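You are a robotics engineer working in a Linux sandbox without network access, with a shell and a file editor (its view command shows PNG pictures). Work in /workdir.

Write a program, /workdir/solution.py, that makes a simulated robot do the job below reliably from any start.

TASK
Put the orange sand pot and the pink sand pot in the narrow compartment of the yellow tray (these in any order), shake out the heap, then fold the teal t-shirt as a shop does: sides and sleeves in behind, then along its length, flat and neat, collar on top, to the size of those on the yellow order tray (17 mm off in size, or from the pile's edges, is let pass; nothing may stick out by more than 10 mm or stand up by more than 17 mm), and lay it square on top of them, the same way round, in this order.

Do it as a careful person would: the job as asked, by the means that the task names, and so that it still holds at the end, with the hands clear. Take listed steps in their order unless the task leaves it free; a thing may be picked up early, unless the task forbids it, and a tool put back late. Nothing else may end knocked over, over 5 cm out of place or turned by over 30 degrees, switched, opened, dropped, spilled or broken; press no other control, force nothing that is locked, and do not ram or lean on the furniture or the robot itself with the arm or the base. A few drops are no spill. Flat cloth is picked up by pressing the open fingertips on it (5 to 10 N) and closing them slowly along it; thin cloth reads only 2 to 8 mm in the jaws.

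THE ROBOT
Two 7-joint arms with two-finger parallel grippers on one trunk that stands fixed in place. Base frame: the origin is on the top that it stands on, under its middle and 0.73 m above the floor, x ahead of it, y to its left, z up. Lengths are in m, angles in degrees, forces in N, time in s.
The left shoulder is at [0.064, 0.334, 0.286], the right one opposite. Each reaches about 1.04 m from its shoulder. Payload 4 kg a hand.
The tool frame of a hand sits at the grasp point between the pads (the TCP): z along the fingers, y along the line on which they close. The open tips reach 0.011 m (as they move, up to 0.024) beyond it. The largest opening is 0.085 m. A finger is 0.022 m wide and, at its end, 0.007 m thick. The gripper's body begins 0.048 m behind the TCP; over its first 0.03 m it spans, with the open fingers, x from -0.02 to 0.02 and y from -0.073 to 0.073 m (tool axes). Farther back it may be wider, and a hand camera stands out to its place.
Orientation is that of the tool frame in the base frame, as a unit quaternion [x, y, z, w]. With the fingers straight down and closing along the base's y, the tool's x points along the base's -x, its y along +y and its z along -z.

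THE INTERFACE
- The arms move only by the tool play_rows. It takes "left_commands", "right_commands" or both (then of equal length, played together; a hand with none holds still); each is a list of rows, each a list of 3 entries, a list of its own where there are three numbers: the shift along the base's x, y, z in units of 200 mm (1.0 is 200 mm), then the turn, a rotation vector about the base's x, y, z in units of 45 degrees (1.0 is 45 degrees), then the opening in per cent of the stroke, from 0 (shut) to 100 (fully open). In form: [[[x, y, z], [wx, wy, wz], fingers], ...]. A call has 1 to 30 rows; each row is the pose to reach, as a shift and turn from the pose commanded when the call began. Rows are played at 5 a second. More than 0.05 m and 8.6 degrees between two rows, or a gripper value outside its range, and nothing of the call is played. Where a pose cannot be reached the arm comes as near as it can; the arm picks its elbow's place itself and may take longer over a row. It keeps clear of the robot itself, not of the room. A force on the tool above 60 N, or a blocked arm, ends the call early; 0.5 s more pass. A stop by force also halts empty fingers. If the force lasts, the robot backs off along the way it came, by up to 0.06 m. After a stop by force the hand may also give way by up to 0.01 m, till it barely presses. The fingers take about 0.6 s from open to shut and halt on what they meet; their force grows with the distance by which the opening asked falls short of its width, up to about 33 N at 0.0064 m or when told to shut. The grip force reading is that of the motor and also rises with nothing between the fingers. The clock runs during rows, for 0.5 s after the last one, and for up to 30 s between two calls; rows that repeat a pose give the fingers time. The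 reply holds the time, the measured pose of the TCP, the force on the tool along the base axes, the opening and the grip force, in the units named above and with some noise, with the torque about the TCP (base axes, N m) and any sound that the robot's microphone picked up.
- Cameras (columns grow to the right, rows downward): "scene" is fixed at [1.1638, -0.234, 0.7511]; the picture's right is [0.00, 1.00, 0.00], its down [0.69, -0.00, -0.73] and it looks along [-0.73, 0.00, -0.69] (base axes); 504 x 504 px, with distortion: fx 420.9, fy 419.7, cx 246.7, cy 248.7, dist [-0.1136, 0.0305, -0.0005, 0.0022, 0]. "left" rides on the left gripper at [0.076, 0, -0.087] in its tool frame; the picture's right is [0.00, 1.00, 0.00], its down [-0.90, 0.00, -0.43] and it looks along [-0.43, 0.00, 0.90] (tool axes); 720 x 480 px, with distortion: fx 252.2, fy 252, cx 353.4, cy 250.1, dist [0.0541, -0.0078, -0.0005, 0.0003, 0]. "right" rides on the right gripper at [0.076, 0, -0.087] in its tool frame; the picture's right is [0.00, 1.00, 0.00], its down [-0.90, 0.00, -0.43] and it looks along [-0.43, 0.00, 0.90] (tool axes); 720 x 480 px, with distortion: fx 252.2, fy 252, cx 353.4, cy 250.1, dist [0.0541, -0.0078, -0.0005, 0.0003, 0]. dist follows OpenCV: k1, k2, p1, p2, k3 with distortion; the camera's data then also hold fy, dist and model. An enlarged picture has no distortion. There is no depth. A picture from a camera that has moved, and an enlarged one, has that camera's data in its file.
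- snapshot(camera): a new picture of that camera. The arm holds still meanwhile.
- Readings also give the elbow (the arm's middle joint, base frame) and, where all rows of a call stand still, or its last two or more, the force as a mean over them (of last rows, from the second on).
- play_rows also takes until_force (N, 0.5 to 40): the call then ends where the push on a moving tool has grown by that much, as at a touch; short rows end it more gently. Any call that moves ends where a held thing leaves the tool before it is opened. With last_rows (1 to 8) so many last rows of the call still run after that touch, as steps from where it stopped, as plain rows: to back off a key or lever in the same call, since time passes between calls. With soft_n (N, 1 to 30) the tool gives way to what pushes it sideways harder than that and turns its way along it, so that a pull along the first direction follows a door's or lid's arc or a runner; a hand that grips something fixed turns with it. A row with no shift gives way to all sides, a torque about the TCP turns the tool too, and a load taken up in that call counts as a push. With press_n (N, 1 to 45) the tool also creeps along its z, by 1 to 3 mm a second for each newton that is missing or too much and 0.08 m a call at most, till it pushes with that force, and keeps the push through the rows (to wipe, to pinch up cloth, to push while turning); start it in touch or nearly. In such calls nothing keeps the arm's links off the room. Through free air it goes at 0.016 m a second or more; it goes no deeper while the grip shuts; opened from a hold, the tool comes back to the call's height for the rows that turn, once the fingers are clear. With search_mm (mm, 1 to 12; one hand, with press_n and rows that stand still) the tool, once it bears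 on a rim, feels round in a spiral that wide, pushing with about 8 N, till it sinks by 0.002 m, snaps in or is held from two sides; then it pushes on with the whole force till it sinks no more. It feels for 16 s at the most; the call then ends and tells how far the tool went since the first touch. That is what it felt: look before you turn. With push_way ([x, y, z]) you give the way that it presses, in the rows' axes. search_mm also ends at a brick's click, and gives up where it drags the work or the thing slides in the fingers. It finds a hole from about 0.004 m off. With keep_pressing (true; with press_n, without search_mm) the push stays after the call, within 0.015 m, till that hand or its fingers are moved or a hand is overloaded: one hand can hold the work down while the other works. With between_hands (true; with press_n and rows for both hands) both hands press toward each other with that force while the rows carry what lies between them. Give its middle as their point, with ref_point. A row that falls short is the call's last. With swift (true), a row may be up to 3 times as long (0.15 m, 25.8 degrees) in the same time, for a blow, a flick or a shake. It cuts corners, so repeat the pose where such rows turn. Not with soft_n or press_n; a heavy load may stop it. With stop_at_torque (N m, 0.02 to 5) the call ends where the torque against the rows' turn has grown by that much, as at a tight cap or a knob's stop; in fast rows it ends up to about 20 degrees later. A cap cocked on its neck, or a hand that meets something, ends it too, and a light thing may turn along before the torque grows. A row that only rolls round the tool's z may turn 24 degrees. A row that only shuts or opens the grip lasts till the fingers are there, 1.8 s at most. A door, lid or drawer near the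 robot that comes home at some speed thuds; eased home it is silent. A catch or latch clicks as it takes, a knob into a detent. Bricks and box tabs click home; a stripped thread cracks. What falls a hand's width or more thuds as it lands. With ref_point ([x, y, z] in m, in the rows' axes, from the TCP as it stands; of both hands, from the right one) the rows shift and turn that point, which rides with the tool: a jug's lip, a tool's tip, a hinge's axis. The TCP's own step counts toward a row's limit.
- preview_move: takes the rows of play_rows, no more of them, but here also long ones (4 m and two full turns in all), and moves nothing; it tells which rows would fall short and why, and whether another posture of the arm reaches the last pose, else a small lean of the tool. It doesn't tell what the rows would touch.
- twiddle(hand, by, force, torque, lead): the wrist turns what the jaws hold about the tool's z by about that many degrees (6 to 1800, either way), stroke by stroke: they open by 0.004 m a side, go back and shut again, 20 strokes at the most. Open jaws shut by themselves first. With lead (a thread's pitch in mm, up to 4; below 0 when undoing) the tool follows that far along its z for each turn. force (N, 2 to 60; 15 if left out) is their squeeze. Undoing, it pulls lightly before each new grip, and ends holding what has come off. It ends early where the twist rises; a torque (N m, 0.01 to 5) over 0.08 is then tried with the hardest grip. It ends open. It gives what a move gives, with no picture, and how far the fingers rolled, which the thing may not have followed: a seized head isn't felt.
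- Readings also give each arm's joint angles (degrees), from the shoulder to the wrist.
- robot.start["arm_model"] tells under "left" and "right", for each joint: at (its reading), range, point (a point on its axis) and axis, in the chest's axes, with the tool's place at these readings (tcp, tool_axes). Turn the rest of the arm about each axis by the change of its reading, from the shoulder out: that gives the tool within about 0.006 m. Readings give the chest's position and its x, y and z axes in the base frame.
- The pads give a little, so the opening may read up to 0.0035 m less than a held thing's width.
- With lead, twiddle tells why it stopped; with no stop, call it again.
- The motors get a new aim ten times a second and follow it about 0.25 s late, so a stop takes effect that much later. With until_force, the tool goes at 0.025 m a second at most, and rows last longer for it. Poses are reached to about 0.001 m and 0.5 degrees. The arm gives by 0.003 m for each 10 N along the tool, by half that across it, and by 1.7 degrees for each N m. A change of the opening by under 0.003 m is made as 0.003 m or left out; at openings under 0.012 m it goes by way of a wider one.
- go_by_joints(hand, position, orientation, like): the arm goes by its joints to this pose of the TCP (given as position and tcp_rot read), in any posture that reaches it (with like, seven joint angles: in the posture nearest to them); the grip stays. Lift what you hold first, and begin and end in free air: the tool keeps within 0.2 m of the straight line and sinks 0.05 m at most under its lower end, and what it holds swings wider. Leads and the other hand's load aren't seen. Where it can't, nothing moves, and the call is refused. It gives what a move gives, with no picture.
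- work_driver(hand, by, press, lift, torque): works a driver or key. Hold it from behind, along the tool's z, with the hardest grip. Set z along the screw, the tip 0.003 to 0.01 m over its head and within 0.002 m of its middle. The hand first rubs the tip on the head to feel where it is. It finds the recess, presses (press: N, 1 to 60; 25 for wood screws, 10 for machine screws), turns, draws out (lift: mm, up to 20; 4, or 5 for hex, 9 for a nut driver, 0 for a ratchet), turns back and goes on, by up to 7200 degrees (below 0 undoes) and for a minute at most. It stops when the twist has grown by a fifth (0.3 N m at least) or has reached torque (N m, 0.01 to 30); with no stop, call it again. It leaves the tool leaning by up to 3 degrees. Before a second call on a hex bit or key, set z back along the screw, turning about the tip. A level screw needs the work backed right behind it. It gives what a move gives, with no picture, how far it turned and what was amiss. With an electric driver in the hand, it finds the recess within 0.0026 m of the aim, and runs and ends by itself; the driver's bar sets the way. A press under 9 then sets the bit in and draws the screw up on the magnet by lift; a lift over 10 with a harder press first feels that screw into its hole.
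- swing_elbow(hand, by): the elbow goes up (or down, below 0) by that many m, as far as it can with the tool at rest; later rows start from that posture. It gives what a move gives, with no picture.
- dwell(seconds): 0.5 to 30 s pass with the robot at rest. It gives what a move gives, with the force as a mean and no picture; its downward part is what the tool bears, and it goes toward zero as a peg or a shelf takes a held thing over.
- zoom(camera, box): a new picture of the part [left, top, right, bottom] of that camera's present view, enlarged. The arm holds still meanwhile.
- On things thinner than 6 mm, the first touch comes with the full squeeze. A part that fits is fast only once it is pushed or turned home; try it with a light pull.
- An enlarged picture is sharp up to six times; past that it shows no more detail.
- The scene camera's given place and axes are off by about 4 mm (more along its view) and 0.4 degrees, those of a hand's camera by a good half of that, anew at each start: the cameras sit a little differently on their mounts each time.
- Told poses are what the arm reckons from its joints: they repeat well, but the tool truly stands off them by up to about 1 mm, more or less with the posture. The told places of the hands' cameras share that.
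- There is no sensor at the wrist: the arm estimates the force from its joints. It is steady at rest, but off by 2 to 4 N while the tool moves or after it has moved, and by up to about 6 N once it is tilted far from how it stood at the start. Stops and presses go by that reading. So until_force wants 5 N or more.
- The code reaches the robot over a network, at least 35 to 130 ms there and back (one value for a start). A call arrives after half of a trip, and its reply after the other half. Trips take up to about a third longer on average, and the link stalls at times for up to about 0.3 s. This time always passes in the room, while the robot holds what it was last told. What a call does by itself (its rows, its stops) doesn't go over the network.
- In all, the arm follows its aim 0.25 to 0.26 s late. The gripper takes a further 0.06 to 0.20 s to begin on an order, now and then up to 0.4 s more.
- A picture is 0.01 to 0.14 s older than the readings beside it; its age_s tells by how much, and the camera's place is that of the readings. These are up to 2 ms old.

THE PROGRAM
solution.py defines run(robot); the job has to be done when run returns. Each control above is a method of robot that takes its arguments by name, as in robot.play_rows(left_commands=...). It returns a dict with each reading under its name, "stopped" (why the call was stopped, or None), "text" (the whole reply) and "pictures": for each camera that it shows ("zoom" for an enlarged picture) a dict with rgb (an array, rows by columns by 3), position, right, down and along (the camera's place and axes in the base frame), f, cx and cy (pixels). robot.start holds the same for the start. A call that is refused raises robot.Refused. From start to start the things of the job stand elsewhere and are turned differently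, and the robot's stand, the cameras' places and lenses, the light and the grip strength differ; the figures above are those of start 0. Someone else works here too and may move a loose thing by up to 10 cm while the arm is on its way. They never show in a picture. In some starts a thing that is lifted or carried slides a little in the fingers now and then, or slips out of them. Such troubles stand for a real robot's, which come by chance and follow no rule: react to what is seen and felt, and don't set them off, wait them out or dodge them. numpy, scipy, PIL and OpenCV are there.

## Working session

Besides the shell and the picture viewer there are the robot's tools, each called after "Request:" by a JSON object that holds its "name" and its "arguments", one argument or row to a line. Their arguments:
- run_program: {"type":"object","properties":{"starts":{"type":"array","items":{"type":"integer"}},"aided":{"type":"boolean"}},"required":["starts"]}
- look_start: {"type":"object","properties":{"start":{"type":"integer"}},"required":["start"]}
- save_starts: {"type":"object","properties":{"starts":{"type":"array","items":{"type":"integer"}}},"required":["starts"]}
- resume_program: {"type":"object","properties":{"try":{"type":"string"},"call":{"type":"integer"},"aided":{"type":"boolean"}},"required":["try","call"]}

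Start 0 reads:
t: 0.0
left_position: [0.4588, -0.0346, 0.3726]
left_tcp_rot: [0.0, 1.0, 0.0, 0.001]
left_wrist_force: [0.0, 0.0, 0.0]
left_ft_torque: [0.0, 0.0, 0.0]
left_finger_gap: 0.0851
left_grasp_force: 0.1
left_joint angles: [46.2, 32.8, 8.8, 49.4, -4.8, 98.0, 140.5]
left_elbow: [0.222, 0.168, 0.6389]
right_position: [0.4459, -0.4384, 0.3337]
right_tcp_rot: [0.0, 1.0, 0.0, 0.0]
right_wrist_force: [0.0, 0.0, 0.0]
right_ft_torque: [0.0, 0.0, 0.0]
right_finger_gap: 0.0851
right_grasp_force: 0.0
right_joint angles: [32.2, 19.7, 67.4, 88.8, -18.2, 83.6, -143.9]
right_elbow: [0.1899, -0.2588, 0.6799]
chest position: [-0.0002, -0.0, 0.2858]
chest axes: [[1.0, -0.0002, 0.0], [0.0002, 1.0, 0.0], [0.0, 0.0, 1.0]]
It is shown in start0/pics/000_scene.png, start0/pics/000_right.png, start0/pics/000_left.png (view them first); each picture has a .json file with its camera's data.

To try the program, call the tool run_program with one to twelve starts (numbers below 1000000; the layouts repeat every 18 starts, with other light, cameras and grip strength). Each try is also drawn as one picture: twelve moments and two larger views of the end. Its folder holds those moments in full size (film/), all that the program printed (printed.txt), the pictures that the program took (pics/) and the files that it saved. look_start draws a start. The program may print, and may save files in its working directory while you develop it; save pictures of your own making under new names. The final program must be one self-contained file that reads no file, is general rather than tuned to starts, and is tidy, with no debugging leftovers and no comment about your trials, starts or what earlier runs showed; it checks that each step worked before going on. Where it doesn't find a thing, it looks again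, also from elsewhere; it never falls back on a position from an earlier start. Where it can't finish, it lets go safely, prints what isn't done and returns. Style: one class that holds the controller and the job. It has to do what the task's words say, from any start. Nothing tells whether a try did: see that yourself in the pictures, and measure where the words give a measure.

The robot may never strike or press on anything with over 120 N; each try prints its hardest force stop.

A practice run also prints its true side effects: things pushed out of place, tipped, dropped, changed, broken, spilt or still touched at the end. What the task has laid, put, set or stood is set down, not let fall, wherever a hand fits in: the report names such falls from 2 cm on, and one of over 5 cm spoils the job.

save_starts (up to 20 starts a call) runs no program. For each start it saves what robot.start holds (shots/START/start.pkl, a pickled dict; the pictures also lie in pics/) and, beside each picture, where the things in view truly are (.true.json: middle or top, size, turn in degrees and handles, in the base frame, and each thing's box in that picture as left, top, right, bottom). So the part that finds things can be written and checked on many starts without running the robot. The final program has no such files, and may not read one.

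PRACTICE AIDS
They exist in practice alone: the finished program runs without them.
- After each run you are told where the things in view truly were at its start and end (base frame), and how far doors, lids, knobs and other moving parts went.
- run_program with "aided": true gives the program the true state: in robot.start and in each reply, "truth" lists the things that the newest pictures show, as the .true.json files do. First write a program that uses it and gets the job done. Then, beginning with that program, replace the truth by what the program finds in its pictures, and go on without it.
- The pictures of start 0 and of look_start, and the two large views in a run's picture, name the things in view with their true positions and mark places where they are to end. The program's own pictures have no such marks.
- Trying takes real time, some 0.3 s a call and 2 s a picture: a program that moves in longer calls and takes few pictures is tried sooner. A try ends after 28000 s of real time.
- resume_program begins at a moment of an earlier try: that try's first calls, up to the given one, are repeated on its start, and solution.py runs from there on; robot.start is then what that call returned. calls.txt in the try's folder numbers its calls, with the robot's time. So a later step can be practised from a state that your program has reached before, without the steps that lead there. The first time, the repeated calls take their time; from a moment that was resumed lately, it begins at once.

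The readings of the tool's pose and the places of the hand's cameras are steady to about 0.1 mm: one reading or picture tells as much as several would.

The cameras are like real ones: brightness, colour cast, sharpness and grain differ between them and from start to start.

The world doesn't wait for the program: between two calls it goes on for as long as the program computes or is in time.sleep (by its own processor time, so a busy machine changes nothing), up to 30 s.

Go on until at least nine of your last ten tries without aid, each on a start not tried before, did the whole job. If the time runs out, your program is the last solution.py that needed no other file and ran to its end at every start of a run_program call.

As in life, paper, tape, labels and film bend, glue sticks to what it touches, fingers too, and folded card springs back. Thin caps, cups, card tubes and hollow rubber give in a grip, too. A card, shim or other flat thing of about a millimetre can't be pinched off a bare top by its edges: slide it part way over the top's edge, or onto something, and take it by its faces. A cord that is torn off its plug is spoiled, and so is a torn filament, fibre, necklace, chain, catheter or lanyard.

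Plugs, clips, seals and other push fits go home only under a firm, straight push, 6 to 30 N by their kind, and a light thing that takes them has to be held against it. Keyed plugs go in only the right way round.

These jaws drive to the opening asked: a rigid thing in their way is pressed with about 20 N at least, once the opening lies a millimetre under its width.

```bash
cd /workdir && ls -laR . | head -60 && cat start0/pics/*.json; nproc; free -g; python3 -V
```

```text
.:
total 16
drwxr-xr-x  4 agent agent 4096 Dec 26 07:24 .
drwxr-xr-x 22 root  root  4096 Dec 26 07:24 ..
drwxr-xr-x  2 agent agent 4096 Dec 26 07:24 pics
drwxr-xr-x  3 agent agent 4096 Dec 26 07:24 start0

./pics:
total 8
drwxr-xr-x 2 agent agent 4096 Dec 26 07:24 .
drwxr-xr-x 4 agent agent 4096 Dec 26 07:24 ..

./start0:
total 12
drwxr-xr-x 3 agent agent 4096 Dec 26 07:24 .
drwxr-xr-x 4 agent agent 4096 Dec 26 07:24 ..
drwxr-xr-x 2 agent agent 4096 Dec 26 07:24 pics

./start0/pics:
total 1172
drwxr-xr-x 2 agent agent   4096 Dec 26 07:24 .
drwxr-xr-x 3 agent agent   4096 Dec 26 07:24 ..
-rw-r--r-- 1 agent agent    272 Jan  1  1970 000_left.json
-rw-r--r-- 1 agent agent 440508 Jan  1  1970 000_left.png
-rw-r--r-- 1 agent agent    275 Jan  1  1970 000_right.json
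-rw-r--r-- 1 agent agent 393865 Jan  1  1970 000_right.png
-rw-r--r-- 1 agent agent    273 Jan  1  1970 000_scene.json
-rw-r--r-- 1 agent agent 339460 Jan  1  1970 000_scene.png
{"position": [0.3822, -0.035, 0.4589], "right": [-0.0004, 1.0, 0.0001], "down": [0.902, 0.0004, 0.4318], "along": [0.4318, 0.0003, -0.902], "f": 252.2, "cx": 353.4, "cy": 250.1, "fy": 252.0, "dist": [0.0541, -0.0078, -0.0005, 0.0003, 0], "model": "radial", "age_s": 0.027}{"position": [0.3692, -0.4391, 0.4219], "right": [-0.0001, 1.0, -0.0004], "down": [0.902, 0.0003, 0.4317], "along": [0.4317, -0.0003, -0.902], "f": 252.2, "cx": 353.4, "cy": 250.1, "fy": 252.0, "dist": [0.0541, -0.0078, -0.0005, 0.0003, 0], "model": "radial", "age_s": 0.038}{"position": [1.1638, -0.234, 0.7511], "right": [0.0022, 1.0, 0.0], "down": [0.6872, -0.0015, -0.7265], "along": [-0.7265, 0.0016, -0.6872], "f": 420.9, "cx": 246.7, "cy": 248.7, "fy": 419.7, "dist": [-0.1136, 0.0305, -0.0005, 0.0022, 0], "model": "radial", "age_s": 0.031}2
               total        used        free      shared  buff/cache   available
Mem:               3           0           3           0           0           3
Swap:              0           0           0
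Python 3.13.15
```

View /workdir/start0/pics/000_scene.png

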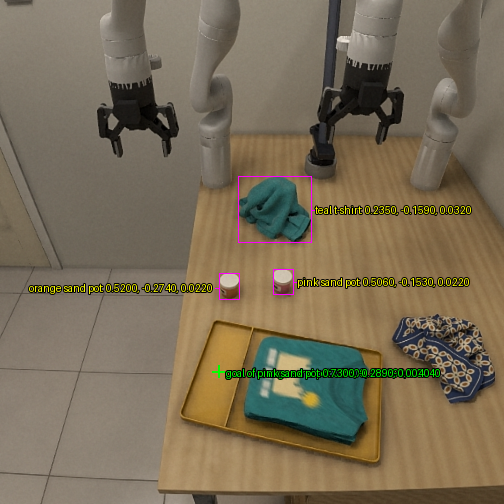

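View /workdir/start0/pics/000_right.png

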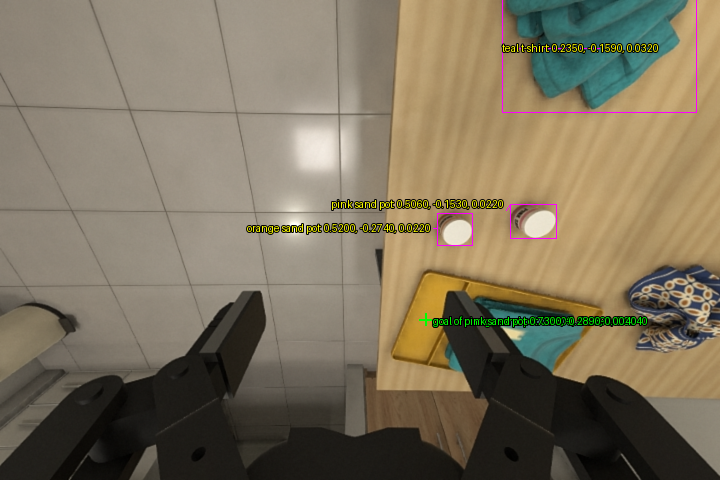

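View /workdir/start0/pics/000_left.png

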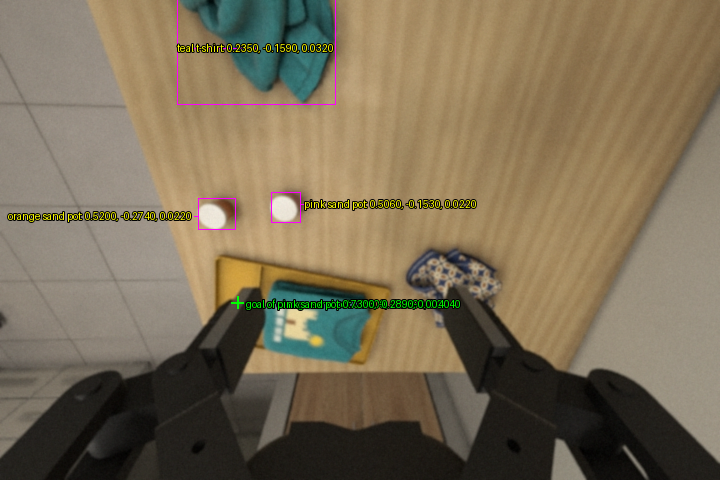

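Request:
{"name": "save_starts", "arguments": {
  "starts": [0,1,2,3,4,5,6,7,8,9,10,11,12,13,14,15,16,17]
}}

```text
shots/0: start.pkl, pics/000_scene.true.json, pics/000_right.true.json, pics/000_left.true.json
shots/1: start.pkl, pics/000_scene.true.json, pics/000_right.true.json, pics/000_left.true.json
shots/2: start.pkl, pics/000_scene.true.json, pics/000_right.true.json, pics/000_left.true.json
shots/3: start.pkl, pics/000_scene.true.json, pics/000_right.true.json, pics/000_left.true.json
shots/4: start.pkl, pics/000_scene.true.json, pics/000_right.true.json, pics/000_left.true.json
shots/5: start.pkl, pics/000_scene.true.json, pics/000_right.true.json, pics/000_left.true.json
shots/6: start.pkl, pics/000_scene.true.json, pics/000_right.true.json, pics/000_left.true.json
shots/7: start.pkl, pics/000_scene.true.json, pics/000_right.true.json, pics/000_left.true.json
shots/8: start.pkl, pics/000_scene.true.json, pics/000_right.true.json, pics/000_left.true.json
shots/9: start.pkl, pics/000_scene.true.json, pics/000_right.true.json, pics/000_left.true.json
shots/10: start.pkl, pics/000_scene.true.json, pics/000_right.true.json, pics/000_left.true.json
shots/11: start.pkl, pics/000_scene.true.json, pics/000_right.true.json, pics/000_left.true.json
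shots/12: start.pkl, pics/000_scene.true.json, pics/000_right.true.json, pics/000_left.true.json
shots/13: start.pkl, pics/000_scene.true.json, pics/000_right.true.json, pics/000_left.true.json
shots/14: start.pkl, pics/000_scene.true.json, pics/000_right.true.json, pics/000_left.true.json
shots/15: start.pkl, pics/000_scene.true.json, pics/000_right.true.json, pics/000_left.true.json
shots/16: start.pkl, pics/000_scene.true.json, pics/000_right.true.json, pics/000_left.true.json
shots/17: start.pkl, pics/000_scene.true.json, pics/000_right.true.json, pics/000_left.true.json
```

```bash
cd /workdir && ls shots/0 shots/0/pics && cat shots/0/pics/*.true.json && python3 -c "
import pickle
d=pickle.load(open('shots/0/start.pkl','rb'))
for k,v in d.items():
    if k=='pictures':
        for c,p in v.items(): print(c,{a:(b if a!='rgb' else b.shape) for a,b in p.items()})
    else: print(k,v)
"; pip list 2>/dev/null
```

```text
shots/0:
pics
start.pkl

shots/0/pics:
000_left.json
000_left.png
000_left.true.json
000_right.json
000_right.png
000_right.true.json
000_scene.json
000_scene.png
000_scene.true.json
{"time_s": 0.0, "things": [{"name": "orange sand pot", "centre": [0.52, -0.274, 0.022], "size": [0.044, 0.044, 0.044], "yaw": -11.0, "tilt": 0, "foot_top_z": [0.0, 0.044], "box": [198, 198, 235, 229]}, {"name": "narrow compartment of the yellow tray", "top": [0.73, -0.289, 0.004], "size": [0.216, 0.078], "yaw": -13.0}, {"name": "pink sand pot", "centre": [0.506, -0.153, 0.022], "size": [0.044, 0.044, 0.044], "yaw": -1.0, "tilt": 0, "foot_top_z": [0.0, 0.044], "box": [271, 192, 300, 222]}, {"name": "teal t-shirt", "centre": [0.235, -0.159, 0.032], "corners": [[0.352, -0.112, 0.008], [0.279, -0.061, 0.002], [0.135, -0.23, 0.004], [0.184, -0.26, 0.004]], "top_z": 0.111, "own_corners":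 [[0.239, -0.238, 0.001], [0.23, -0.166, 0.001], [0.333, -0.11, 0.001], [0.158, -0.214, 0.001]], "lies_open": 0.2, "neck": [0.257, -0.075, 0.005], "box": [177, -6, 335, 104]}]}{"time_s": 0.0, "things": [{"name": "orange sand pot", "centre": [0.52, -0.274, 0.022], "size": [0.044, 0.044, 0.044], "yaw": -11.0, "tilt": 0, "foot_top_z": [0.0, 0.044], "box": [437, 213, 472, 245]}, {"name": "narrow compartment of the yellow tray", "top": [0.73, -0.289, 0.004], "size": [0.216, 0.078], "yaw": -13.0}, {"name": "pink sand pot", "centre": [0.506, -0.153, 0.022], "size": [0.044, 0.044, 0.044], "yaw": -1.0, "tilt": 0, "foot_top_z": [0.0, 0.044], "box": [510, 204, 556, 238]}, {"name": "teal t-shirt", "centre": [0.235, -0.159, 0.032], "corners": [[0.352, -0.112, 0.008], [0.279, -0.061, 0.002], [0.135, -0.23, 0.004], [0.184, -0.26, 0.004]], "top_z": 0.111, "own_corners": [[0.239, -0.238, 0.001], [0.23, -0.166, 0.001], [0.333, -0.11, 0.001], [0.158, -0.214, 0.001]], "lies_open": 0.2, "neck": [0.257, -0.075, 0.005], "box": [502, -13, 696, 112]}]}{"time_s": 0.0, "things": [{"name": "orange sand pot", "centre": [0.52, -0.274, 0.022], "size": [0.044, 0.044, 0.044], "yaw": -11.0, "tilt": 0, "foot_top_z": [0.0, 0.044], "box": [219, 273, 239, 299]}, {"name": "narrow compartment of the yellow tray", "top": [0.73, -0.289, 0.004], "size": [0.216, 0.078], "yaw": -13.0}, {"name": "pink sand pot", "centre": [0.506, -0.153, 0.022], "size": [0.044, 0.044, 0.044], "yaw": -1.0, "tilt": 0, "foot_top_z": [0.0, 0.044], "box": [273, 269, 293, 294]}, {"name": "teal t-shirt", "centre": [0.235, -0.159, 0.032], "corners": [[0.352, -0.112, 0.008], [0.279, -0.061, 0.002], [0.135, -0.23, 0.004], [0.184, -0.26, 0.004]], "top_z": 0.111, "own_corners": [[0.239, -0.238, 0.001], [0.23, -0.166, 0.001], [0.333, -0.11, 0.001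], [0.158, -0.214, 0.001]], "lies_open": 0.2, "neck": [0.257, -0.075, 0.005], "box": [238, 176, 311, 242]}]}stopped None
text t: 0.0
left_position: [0.4588, -0.0346, 0.3726]
left_tcp_rot: [0.0, 1.0, 0.0, 0.001]
left_wrist_force: [0.0, 0.0, 0.0]
left_ft_torque: [0.0, 0.0, 0.0]
left_finger_gap: 0.0851
left_grasp_force: 0.1
left_joint angles: [46.2, 32.8, 8.8, 49.4, -4.8, 98.0, 140.5]
left_elbow: [0.222, 0.168, 0.6389]
right_position: [0.4459, -0.4384, 0.3337]
right_tcp_rot: [0.0, 1.0, 0.0, 0.0]
right_wrist_force: [0.0, 0.0, 0.0]
right_ft_torque: [0.0, 0.0, 0.0]
right_finger_gap: 0.0851
right_grasp_force: 0.0
right_joint angles: [32.2, 19.7, 67.4, 88.8, -18.2, 83.6, -143.9]
right_elbow: [0.1899, -0.2588, 0.6799]
chest position: [-0.0002, -0.0, 0.2858]
chest axes: [[1.0, -0.0002, 0.0], [0.0002, 1.0, 0.0], [0.0, 0.0, 1.0]]
t 0.0
left_position [0.4588, -0.0346, 0.3726]
left_tcp_rot [0.0, 1.0, 0.0, 0.001]
left_wrist_force [0.0, 0.0, 0.0]
left_ft_torque [0.0, 0.0, 0.0]
left_finger_gap 0.0851
left_grasp_force 0.1
left_joint angles [46.2, 32.8, 8.8, 49.4, -4.8, 98.0, 140.5]
left_elbow [0.222, 0.168, 0.6389]
right_position [0.4459, -0.4384, 0.3337]
right_tcp_rot [0.0, 1.0, 0.0, 0.0]
right_wrist_force [0.0, 0.0, 0.0]
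right_ft_torque [0.0, 0.0, 0.0]
right_finger_gap 0.0851
right_grasp_force 0.0
right_joint angles [32.2, 19.7, 67.4, 88.8, -18.2, 83.6, -143.9]
right_elbow [0.1899, -0.2588, 0.6799]
chest position [-0.0002, -0.0, 0.2858]
chest axes [[1.0, -0.0002, 0.0], [0.0002, 1.0, 0.0], [0.0, 0.0, 1.0]]
scene {'position': array([ 1.1638, -0.234 ,  0.7511]), 'right': array([0.0022, 1.    , 0.    ]), 'down': array([ 0.6872, -0.0015, -0.7265]), 'along': array([-0.7265,  0.0016, -0.6872]), 'f': 420.9, 'cx': 246.7, 'cy': 248.7, 'fy': 419.7, 'dist': array([-0.1136,  0.0305, -0.0005,  0.0022,  0.    ]), 'model': 'radial', 'age_s': 0.031, 'rgb': (504, 504, 3)}
right {'position': array([ 0.3692, -0.4391,  0.4219]), 'right': array([-1.e-04,  1.e+00, -4.e-04]), 'down': array([9.020e-01, 3.000e-04, 4.317e-01]), 'along': array([ 4.317e-01, -3.000e-04, -9.020e-01]), 'f': 252.2, 'cx': 353.4, 'cy': 250.1, 'fy': 252.0, 'dist': array([ 0.0541, -0.0078, -0.0005,  0.0003,  0.    ]), 'model': 'radial', 'age_s': 0.038, 'rgb': (480, 720, 3)}
left {'position': array([ 0.3822, -0.035 ,  0.4589]), 'right': array([-4.e-04,  1.e+00,  1.e-04]), 'down': array([9.020e-01, 4.000e-04, 4.318e-01]), 'along': array([ 4.318e-01,  3.000e-04, -9.020e-01]), 'f': 252.2, 'cx': 353.4, 'cy': 250.1, 'fy': 252.0, 'dist': array([ 0.0541, -0.0078, -0.0005,  0.0003,  0.    ]), 'model': 'radial', 'age_s': 0.027, 'rgb': (480, 720, 3)}
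arm_model {'left': {'at': [46.21, 32.83, 8.83, 49.42, -4.8, 97.97, 140.51], 'range': [[-175.0, 175.0], [-126.0, 126.0], [-175.0, 175.0], [2.0, 145.0], [-175.0, 175.0], [-117.0, 117.0], [-175.0, 175.0]], 'point': [[0.06, 0.33, -0.1283], [0.0639, 0.3337, 0.0], [0.1474, 0.2558, 0.1768], [0.2223, 0.1685, 0.3531], [0.3777, 0.0324, 0.3817], [0.4586, -0.0343, 0.3965], [0.4587, -0.0346, 0.229]], 'axis': [[0.0, 0.0, -1.0], [0.7219, 0.692, 0.0], [0.3751, -0.3913, 0.8403], [0.6241, 0.7769, 0.0832], [0.7646, -0.6292, 0.1398], [0.6354, 0.7722, 0.0003], [0.0011, -0.0005, -1.0]], 'slides': [False, False, False, False, False, False, False], 'tcp': [0.4588, -0.0346, 0.087], 'tool_axes': [[-1.0, -0.0007, -0.0011], [-0.0007, 1.0, -0.0005], [0.0011, -0.0005, -1.0]]}, 'right': {'at': [32.17, 19.69, 67.42, 88.84, -18.23, 83.61, -143.89], 'range': [[-175.0, 175.0], [-126.0, 126.0], [-175.0, 175.0], [2.0, 145.0], [-175.0, 175.0], [-117.0, 117.0], [-175.0, 175.0]], 'point': [[0.06, -0.33, -0.1283], [0.0629, -0.3345, 0.0], [0.1263, -0.3022, 0.1981], [0.1897, -0.2594, 0.3942], [0.3605, -0.3764, 0.3692], [0.4457, -0.4383, 0.3575], [0.4459, -0.4383, 0.1901]], 'axis': [[0.0, 0.0, 1.0], [-0.5324, 0.8465, 0.0], [-0.2853, -0.1794, -0.9415], [0.5314, 0.7879, -0.3112], [-0.8032, 0.5854, 0.1104], [0.5889, 0.8082, -0.0003], [-0.0007, 0.0008, 1.0]], 'slides': [False, False, False, False, False, False, False], 'tcp': [0.446, -0.4384, 0.048], 'tool_axes': [[-1.0, -0.0005, -0.0007], [-0.0005, 1.0, -0.0008], [0.0007, -0.0008, -1.0]]}}
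```

```bash
cd /workdir && mkdir -p tmp && python3 -c "
import cv2,numpy as np
for k in range(2):
    ims=[]
    for i in range(k*9,k*9+9):
        im=cv2.imread(f'shots/{i}/pics/000_scene.png'); cv2.putText(im,str(i),(5,25),0,0.9,(0,0,255),2); ims.append(im)
    cv2.imwrite(f'tmp/m{k}.png',np.vstack([np.hstack(ims[r*3:r*3+3]) for r in range(3)]))
"
```

```text
(no output)
```

View /workdir/tmp/m0.png

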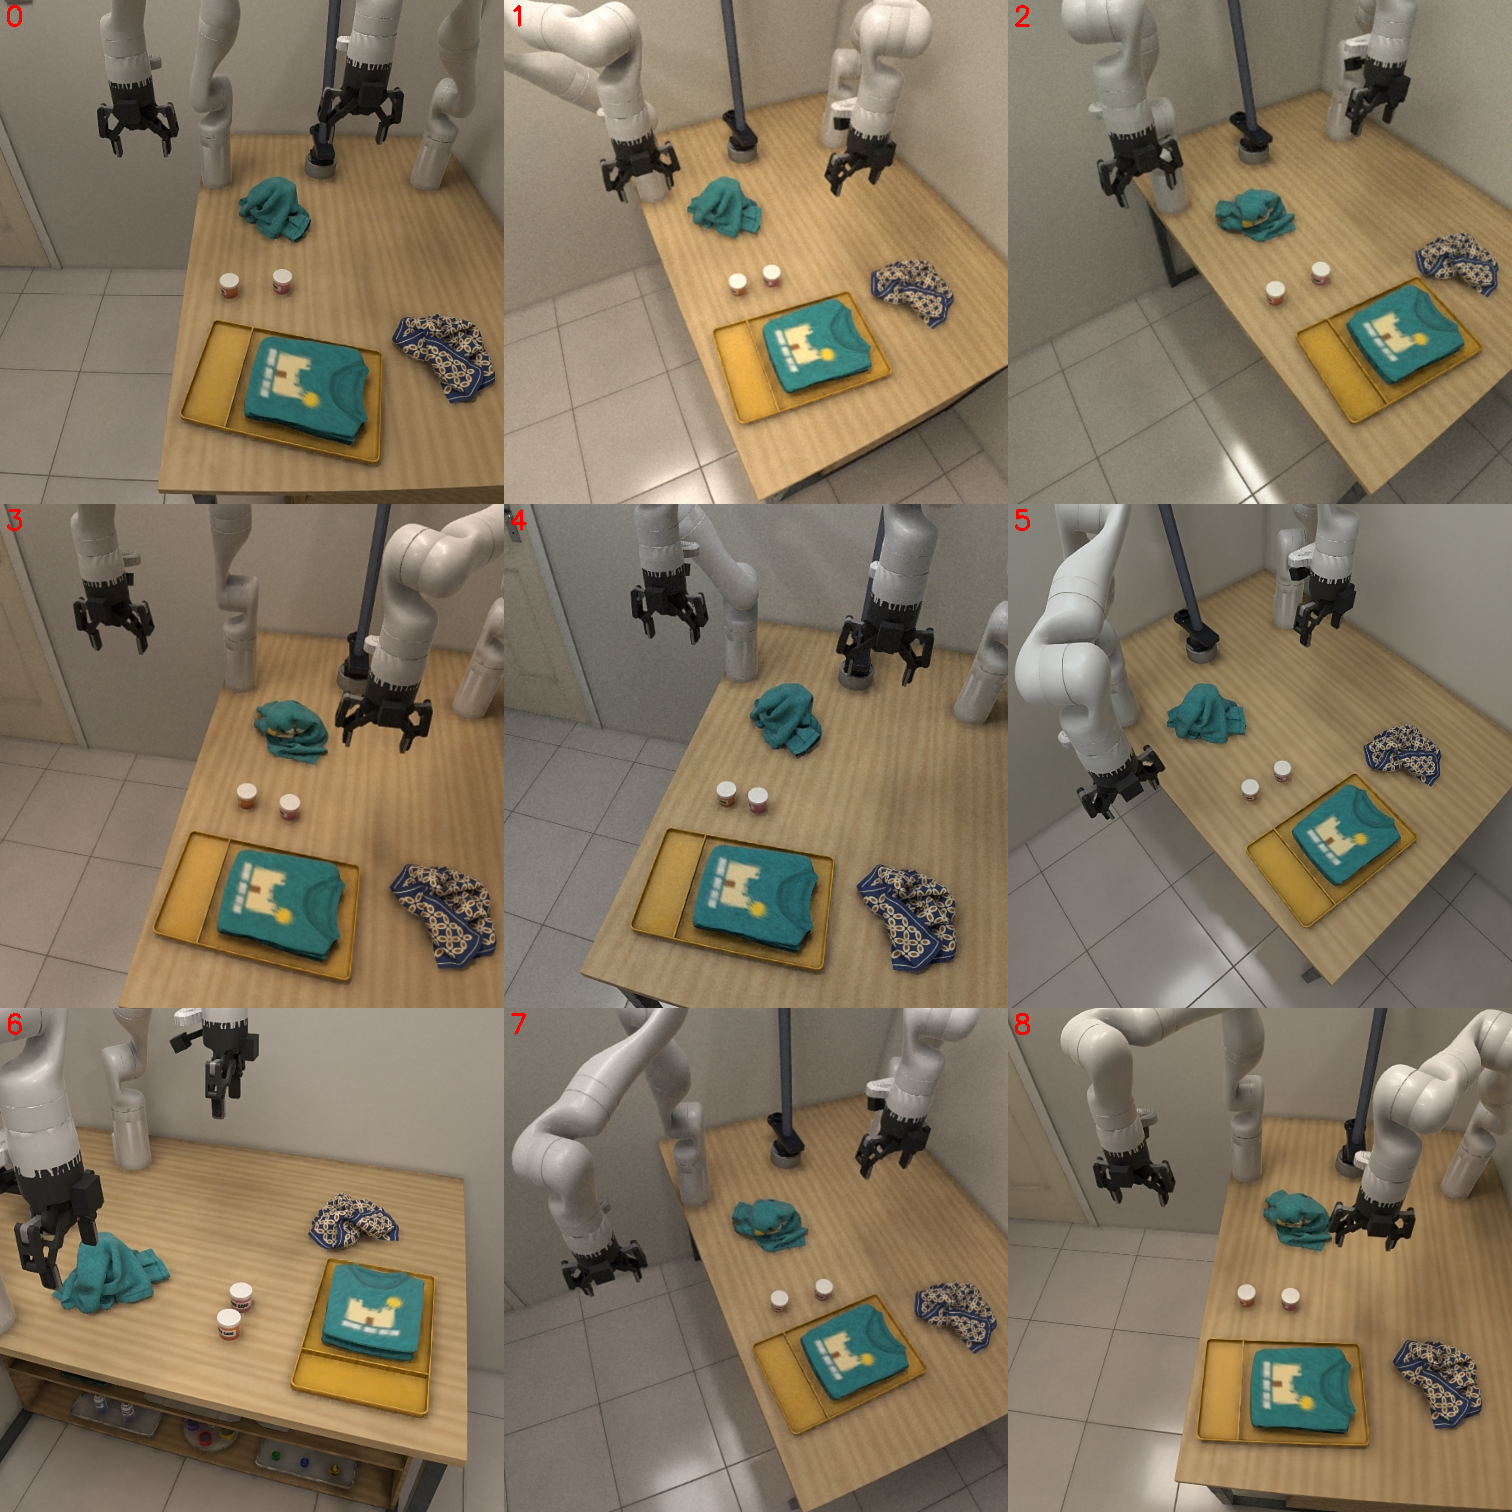

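View /workdir/tmp/m1.png

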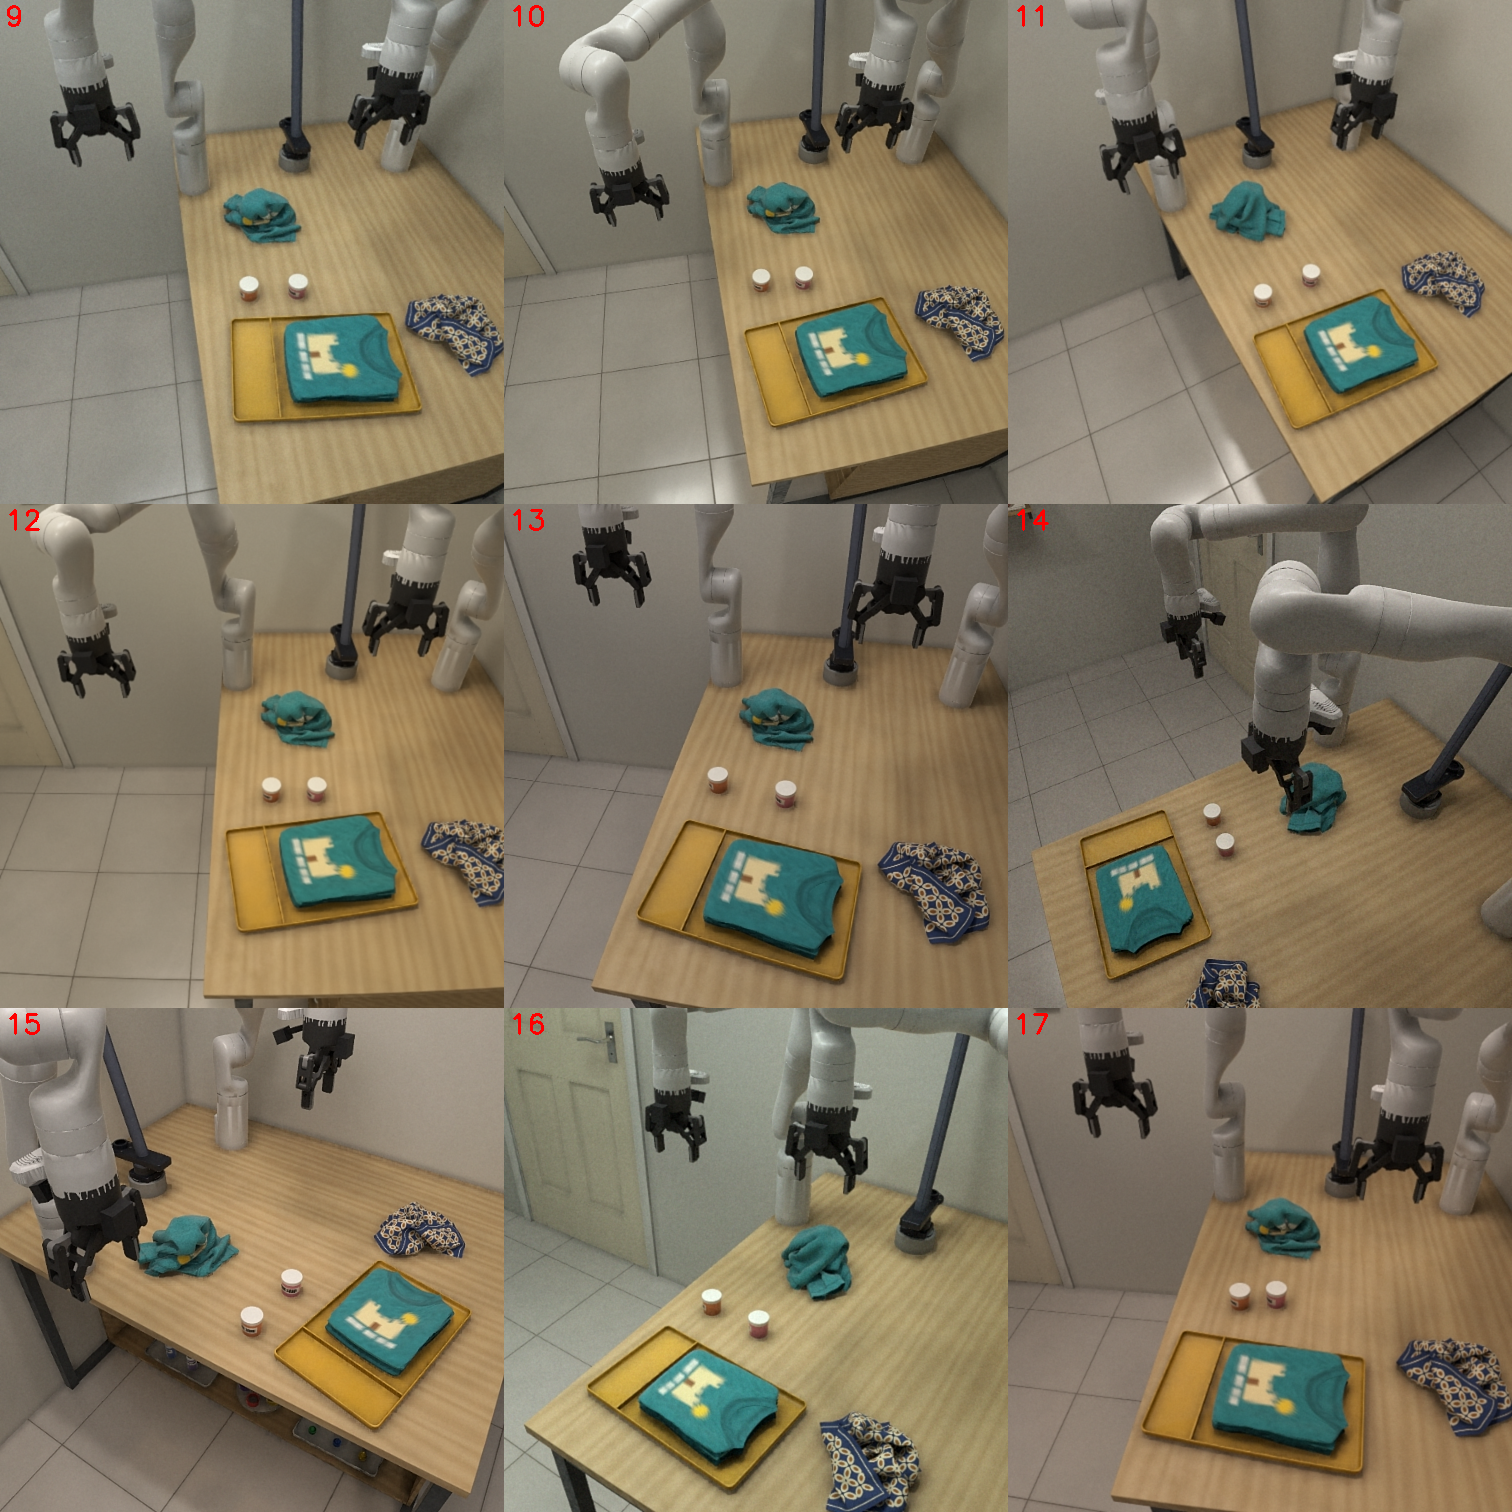

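```bash
cd /workdir && python3 -c "
import json,pickle,numpy as np
for i in range(18):
    d=pickle.load(open(f'shots/{i}/start.pkl','rb'))
    T={}
    for c in ['scene','left','right']:
        for t in json.load(open(f'shots/{i}/pics/000_{c}.true.json'))['things']: T[t['name']]=t
    s=T['teal t-shirt']; n=T['narrow compartment of the yellow tray']
    print(i,'O',T['orange sand pot']['centre'][:2],'P',T['pink sand pot']['centre'][:2],'N',n['top'],n['size'],n['yaw'],'S',s['centre'],s['top_z'],s['lies_open'], 'cam',d['scene']['position'],d['scene']['f'], 'L',d['left_position'],'R',d['right_position'],d['chest position'], len(T))
"

```

```text
Traceback (most recent call last):
  File "<string>", line 9, in <module>
    print(i,'O',T['orange sand pot']['centre'][:2],'P',T['pink sand pot']['centre'][:2],'N',n['top'],n['size'],n['yaw'],'S',s['centre'],s['top_z'],s['lies_open'], 'cam',d['scene']['position'],d['scene']['f'], 'L',d['left_position'],'R',d['right_position'],d['chest position'], len(T))
                                                                                                                                                                         ~^^^^^^^^^
KeyError: 'scene'
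```

Request:
{"name": "look_start", "arguments": {
  "start": 2
}}

```text
t: 0.0
left_position: [0.4602, -0.0059, 0.363]
left_tcp_rot: [-0.001, 1.0, 0.0, 0.0]
left_wrist_force: [0.0, 0.0, 0.0]
left_ft_torque: [0.0, 0.0, 0.0]
left_finger_gap: 0.0851
left_grasp_force: 0.1
left_joint angles: [33.7, 30.4, -12.5, 56.0, 6.3, 94.1, 135.8]
left_elbow: [0.2389, 0.2169, 0.6489]
right_position: [0.3674, -0.4749, 0.3367]
right_tcp_rot: [0.0, 1.0, 0.0, 0.0]
right_wrist_force: [0.0, 0.0, 0.0]
right_ft_torque: [0.0, 0.0, 0.0]
right_finger_gap: 0.0851
right_grasp_force: 0.1
right_joint angles: [-0.3, 3.9, 27.4, 97.4, -1.8, 79.2, -152.0]
right_elbow: [0.092, -0.336, 0.705]
chest position: [0.0, -0.0001, 0.286]
chest axes: [[1.0, 0.0, 0.0], [0.0, 1.0, 0.0], [0.0, 0.0, 1.0]]
pictures: runs/002_start2/pics/000_scene.png, runs/002_start2/pics/000_right.png, runs/002_start2/pics/000_left.png
```

```bash
cd /workdir && python3 -c "
import json,pickle,numpy as np
for i in range(18):
    d=pickle.load(open(f'shots/{i}/start.pkl','rb'))
    T={}
    for c in ['scene','left','right']:
        for t in json.load(open(f'shots/{i}/pics/000_{c}.true.json'))['things']: T[t['name']]=t
    s=T['teal t-shirt']; n=T['narrow compartment of the yellow tray']; p=d['pictures']['scene']
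    print(i,'O',T['orange sand pot']['centre'][:2],'P',T['pink sand pot']['centre'][:2],'N',n['top'],n['size'],n['yaw'],'S',s['centre'],s['top_z'],s['lies_open'], 'cam',p['position'],p['f'], 'L',d['left_position'],'R',d['right_position'],d['chest position'], len(T))
    print('    ',s['own_corners'],s['neck'])
"

```

```text
0 O [0.52, -0.274] P [0.506, -0.153] N [0.73, -0.289, 0.004] [0.216, 0.078] -13.0 S [0.235, -0.159, 0.032] 0.111 0.2 cam [ 1.1638 -0.234   0.7511] 420.9 L [0.4588, -0.0346, 0.3726] R [0.4459, -0.4384, 0.3337] [-0.0002, -0.0, 0.2858] 4
     [[0.239, -0.238, 0.001], [0.23, -0.166, 0.001], [0.333, -0.11, 0.001], [0.158, -0.214, 0.001]] [0.257, -0.075, 0.005]
1 O [0.499, -0.229] P [0.51, -0.14] N [0.701, -0.303, 0.004] [0.216, 0.078] -7.0 S [0.235, -0.159, 0.032] 0.111 0.2 cam [ 1.0032 -0.4219  0.8636] 394.3 L [0.543, 0.0236, 0.3081] R [0.3927, -0.3753, 0.3167] [0.0001, 0.0002, 0.2859] 7
     [[0.239, -0.238, 0.001], [0.23, -0.166, 0.001], [0.333, -0.11, 0.001], [0.158, -0.214, 0.001]] [0.257, -0.075, 0.005]
2 O [0.507, -0.277] P [0.52, -0.151] N [0.732, -0.273, 0.004] [0.216, 0.078] -7.0 S [0.253, -0.165, 0.032] 0.111 0.2 cam [ 0.9604 -0.6288  0.8354] 415.4 L [0.4602, -0.0059, 0.363] R [0.3674, -0.4749, 0.3367] [0.0, -0.0001, 0.286] 4
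     [[0.249, -0.086, 0.001], [0.258, -0.158, 0.001], [0.155, -0.214, 0.001], [0.33, -0.11, 0.001]] [0.231, -0.249, 0.005]
3 O [0.491, -0.239] P [0.506, -0.142] N [0.712, -0.307, 0.004] [0.216, 0.078] -4.0 S [0.253, -0.165, 0.032] 0.111 0.2 cam [ 1.0922 -0.1367  0.8042] 442.6 L [0.5433, -0.0109, 0.2854] R [0.4132, -0.5035, 0.34] [-0.0001, -0.0002, 0.2859] 7
     [[0.249, -0.086, 0.001], [0.258, -0.158, 0.001], [0.155, -0.214, 0.001], [0.33, -0.11, 0.001]] [0.231, -0.249, 0.005]
4 O [0.517, -0.236] P [0.516, -0.164] N [0.741, -0.287, 0.004] [0.216, 0.078] 3.0 S [0.235, -0.159, 0.032] 0.111 0.2 cam [ 1.0929 -0.0256  0.8369] 449.3 L [0.4592, 0.0229, 0.3723] R [0.395, -0.3726, 0.3415] [0.0001, -0.0, 0.2858] 5
     [[0.239, -0.238, 0.001], [0.23, -0.166, 0.001], [0.333, -0.11, 0.001], [0.158, -0.214, 0.001]] [0.257, -0.075, 0.005]
5 O [0.506, -0.22] P [0.517, -0.121] N [0.727, -0.294, 0.004] [0.216, 0.078] -5.0 S [0.235, -0.159, 0.032] 0.111 0.2 cam [ 0.8803 -0.5297  0.9333] 406.4 L [0.4595, 0.0168, 0.3721] R [0.493, -0.4834, 0.2958] [0.0001, 0.0001, 0.2859] 4
     [[0.239, -0.238, 0.001], [0.23, -0.166, 0.001], [0.333, -0.11, 0.001], [0.158, -0.214, 0.001]] [0.257, -0.075, 0.005]
6 O [0.518, -0.224] P [0.519, -0.147] N [0.772, -0.28, 0.004] [0.216, 0.078] 0.0 S [0.235, -0.159, 0.032] 0.111 0.2 cam [ 0.7602 -0.9138  0.7723] 559.9 L [0.4589, -0.0269, 0.3724] R [0.3934, -0.4584, 0.3361] [0.0, 0.0001, 0.2859] 4
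     [[0.239, -0.238, 0.001], [0.23, -0.166, 0.001], [0.333, -0.11, 0.001], [0.158, -0.214, 0.001]] [0.257, -0.075, 0.005]
7 O [0.5, -0.242] P [0.51, -0.123] N [0.692, -0.302, 0.004] [0.216, 0.078] 2.0 S [0.253, -0.165, 0.032] 0.111 0.2 cam [ 0.9287 -0.4918  0.939 ] 411.7 L [0.4596, -0.0157, 0.3723] R [0.4641, -0.5922, 0.2681] [0.0, -0.0001, 0.2858] 5
     [[0.249, -0.086, 0.001], [0.258, -0.158, 0.001], [0.155, -0.214, 0.001], [0.33, -0.11, 0.001]] [0.231, -0.249, 0.005]
8 O [0.523, -0.281] P [0.523, -0.173] N [0.753, -0.312, 0.004] [0.216, 0.078] 3.0 S [0.253, -0.165, 0.032] 0.111 0.2 cam [ 1.0386 -0.2164  0.9164] 415.6 L [0.5412, -0.0503, 0.2967] R [0.4973, -0.4894, 0.325] [0.0001, 0.0001, 0.2859] 7
     [[0.249, -0.086, 0.001], [0.258, -0.158, 0.001], [0.155, -0.214, 0.001], [0.33, -0.11, 0.001]] [0.231, -0.249, 0.005]
9 O [0.502, -0.249] P [0.516, -0.137] N [0.688, -0.276, 0.004] [0.216, 0.078] -8.0 S [0.253, -0.165, 0.032] 0.111 0.2 cam [ 1.088  -0.3701  0.7707] 414.0 L [0.4596, 0.0181, 0.3593] R [0.4163, -0.5024, 0.3594] [0.0001, -0.0001, 0.2857] 6
     [[0.249, -0.086, 0.001], [0.258, -0.158, 0.001], [0.155, -0.214, 0.001], [0.33, -0.11, 0.001]] [0.231, -0.249, 0.005]
10 O [0.504, -0.277] P [0.515, -0.171] N [0.739, -0.291, 0.004] [0.216, 0.078] 5.0 S [0.253, -0.165, 0.032] 0.111 0.2 cam [ 1.0938 -0.4026  0.8611] 412.4 L [0.4569, -0.0524, 0.3728] R [0.478, -0.535, 0.2715] [-0.0, 0.0, 0.2857] 5
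     [[0.249, -0.086, 0.001], [0.258, -0.158, 0.001], [0.155, -0.214, 0.001], [0.33, -0.11, 0.001]] [0.231, -0.249, 0.005]
11 O [0.512, -0.262] P [0.516, -0.125] N [0.709, -0.304, 0.004] [0.216, 0.078] -6.0 S [0.235, -0.159, 0.032] 0.111 0.2 cam [ 0.989  -0.5375  0.8332] 399.8 L [0.4601, -0.0044, 0.3605] R [0.3877, -0.4371, 0.3661] [-0.0, -0.0001, 0.2858] 6
     [[0.239, -0.238, 0.001], [0.23, -0.166, 0.001], [0.333, -0.11, 0.001], [0.158, -0.214, 0.001]] [0.257, -0.075, 0.005]
12 O [0.513, -0.247] P [0.512, -0.142] N [0.725, -0.295, 0.004] [0.216, 0.078] 8.0 S [0.253, -0.165, 0.032] 0.111 0.2 cam [ 1.1503 -0.3013  0.803 ] 430.4 L [0.4587, -0.0197, 0.3718] R [0.4559, -0.5984, 0.2718] [0.0001, 0.0001, 0.2857] 5
     [[0.249, -0.086, 0.001], [0.258, -0.158, 0.001], [0.155, -0.214, 0.001], [0.33, -0.11, 0.001]] [0.231, -0.249, 0.005]
13 O [0.496, -0.266] P [0.516, -0.116] N [0.725, -0.285, 0.004] [0.216, 0.078] -9.0 S [0.253, -0.165, 0.032] 0.111 0.2 cam [ 1.1597 -0.0911  0.7276] 447.2 L [0.4584, 0.0357, 0.3719] R [0.3677, -0.4799, 0.3721] [0.0, 0.0001, 0.2858] 5
     [[0.249, -0.086, 0.001], [0.258, -0.158, 0.001], [0.155, -0.214, 0.001], [0.33, -0.11, 0.001]] [0.231, -0.249, 0.005]
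14 O [0.5, -0.237] P [0.511, -0.142] N [0.719, -0.291, 0.004] [0.216, 0.078] -5.0 S [0.235, -0.159, 0.032] 0.111 0.2 cam [0.6833 0.3079 0.8821] 395.8 L [0.4601, -0.0137, 0.3735] R [0.4197, -0.4656, 0.3225] [0.0001, 0.0, 0.2858] 5
     [[0.239, -0.238, 0.001], [0.23, -0.166, 0.001], [0.333, -0.11, 0.001], [0.158, -0.214, 0.001]] [0.257, -0.075, 0.005]
15 O [0.496, -0.276] P [0.512, -0.142] N [0.684, -0.295, 0.004] [0.216, 0.078] -12.0 S [0.253, -0.165, 0.032] 0.111 0.2 cam [ 0.8161 -0.8185  0.7612] 494.1 L [0.4594, 0.0232, 0.3643] R [0.4253, -0.5202, 0.3205] [0.0001, 0.0001, 0.2857] 6
     [[0.249, -0.086, 0.001], [0.258, -0.158, 0.001], [0.155, -0.214, 0.001], [0.33, -0.11, 0.001]] [0.231, -0.249, 0.005]
16 O [0.5, -0.282] P [0.505, -0.157] N [0.721, -0.29, 0.004] [0.216, 0.078] -5.0 S [0.235, -0.159, 0.032] 0.111 0.2 cam [1.3177 0.3515 0.873 ] 603.3 L [0.4565, -0.0566, 0.3723] R [0.4094, -0.4295, 0.3138] [-0.0, -0.0001, 0.2858] 5
     [[0.239, -0.238, 0.001], [0.23, -0.166, 0.001], [0.333, -0.11, 0.001], [0.158, -0.214, 0.001]] [0.257, -0.075, 0.005]
17 O [0.522, -0.239] P [0.509, -0.163] N [0.739, -0.309, 0.004] [0.216, 0.078] -6.0 S [0.253, -0.165, 0.032] 0.111 0.2 cam [ 1.2157 -0.131   0.6827] 452.1 L [0.5428, 0.022, 0.3028] R [0.4668, -0.462, 0.3636] [0.0, -0.0, 0.2858] 7
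     [[0.249, -0.086, 0.001], [0.258, -0.158, 0.001], [0.155, -0.214, 0.001], [0.33, -0.11, 0.001]] [0.231, -0.249, 0.005]
```

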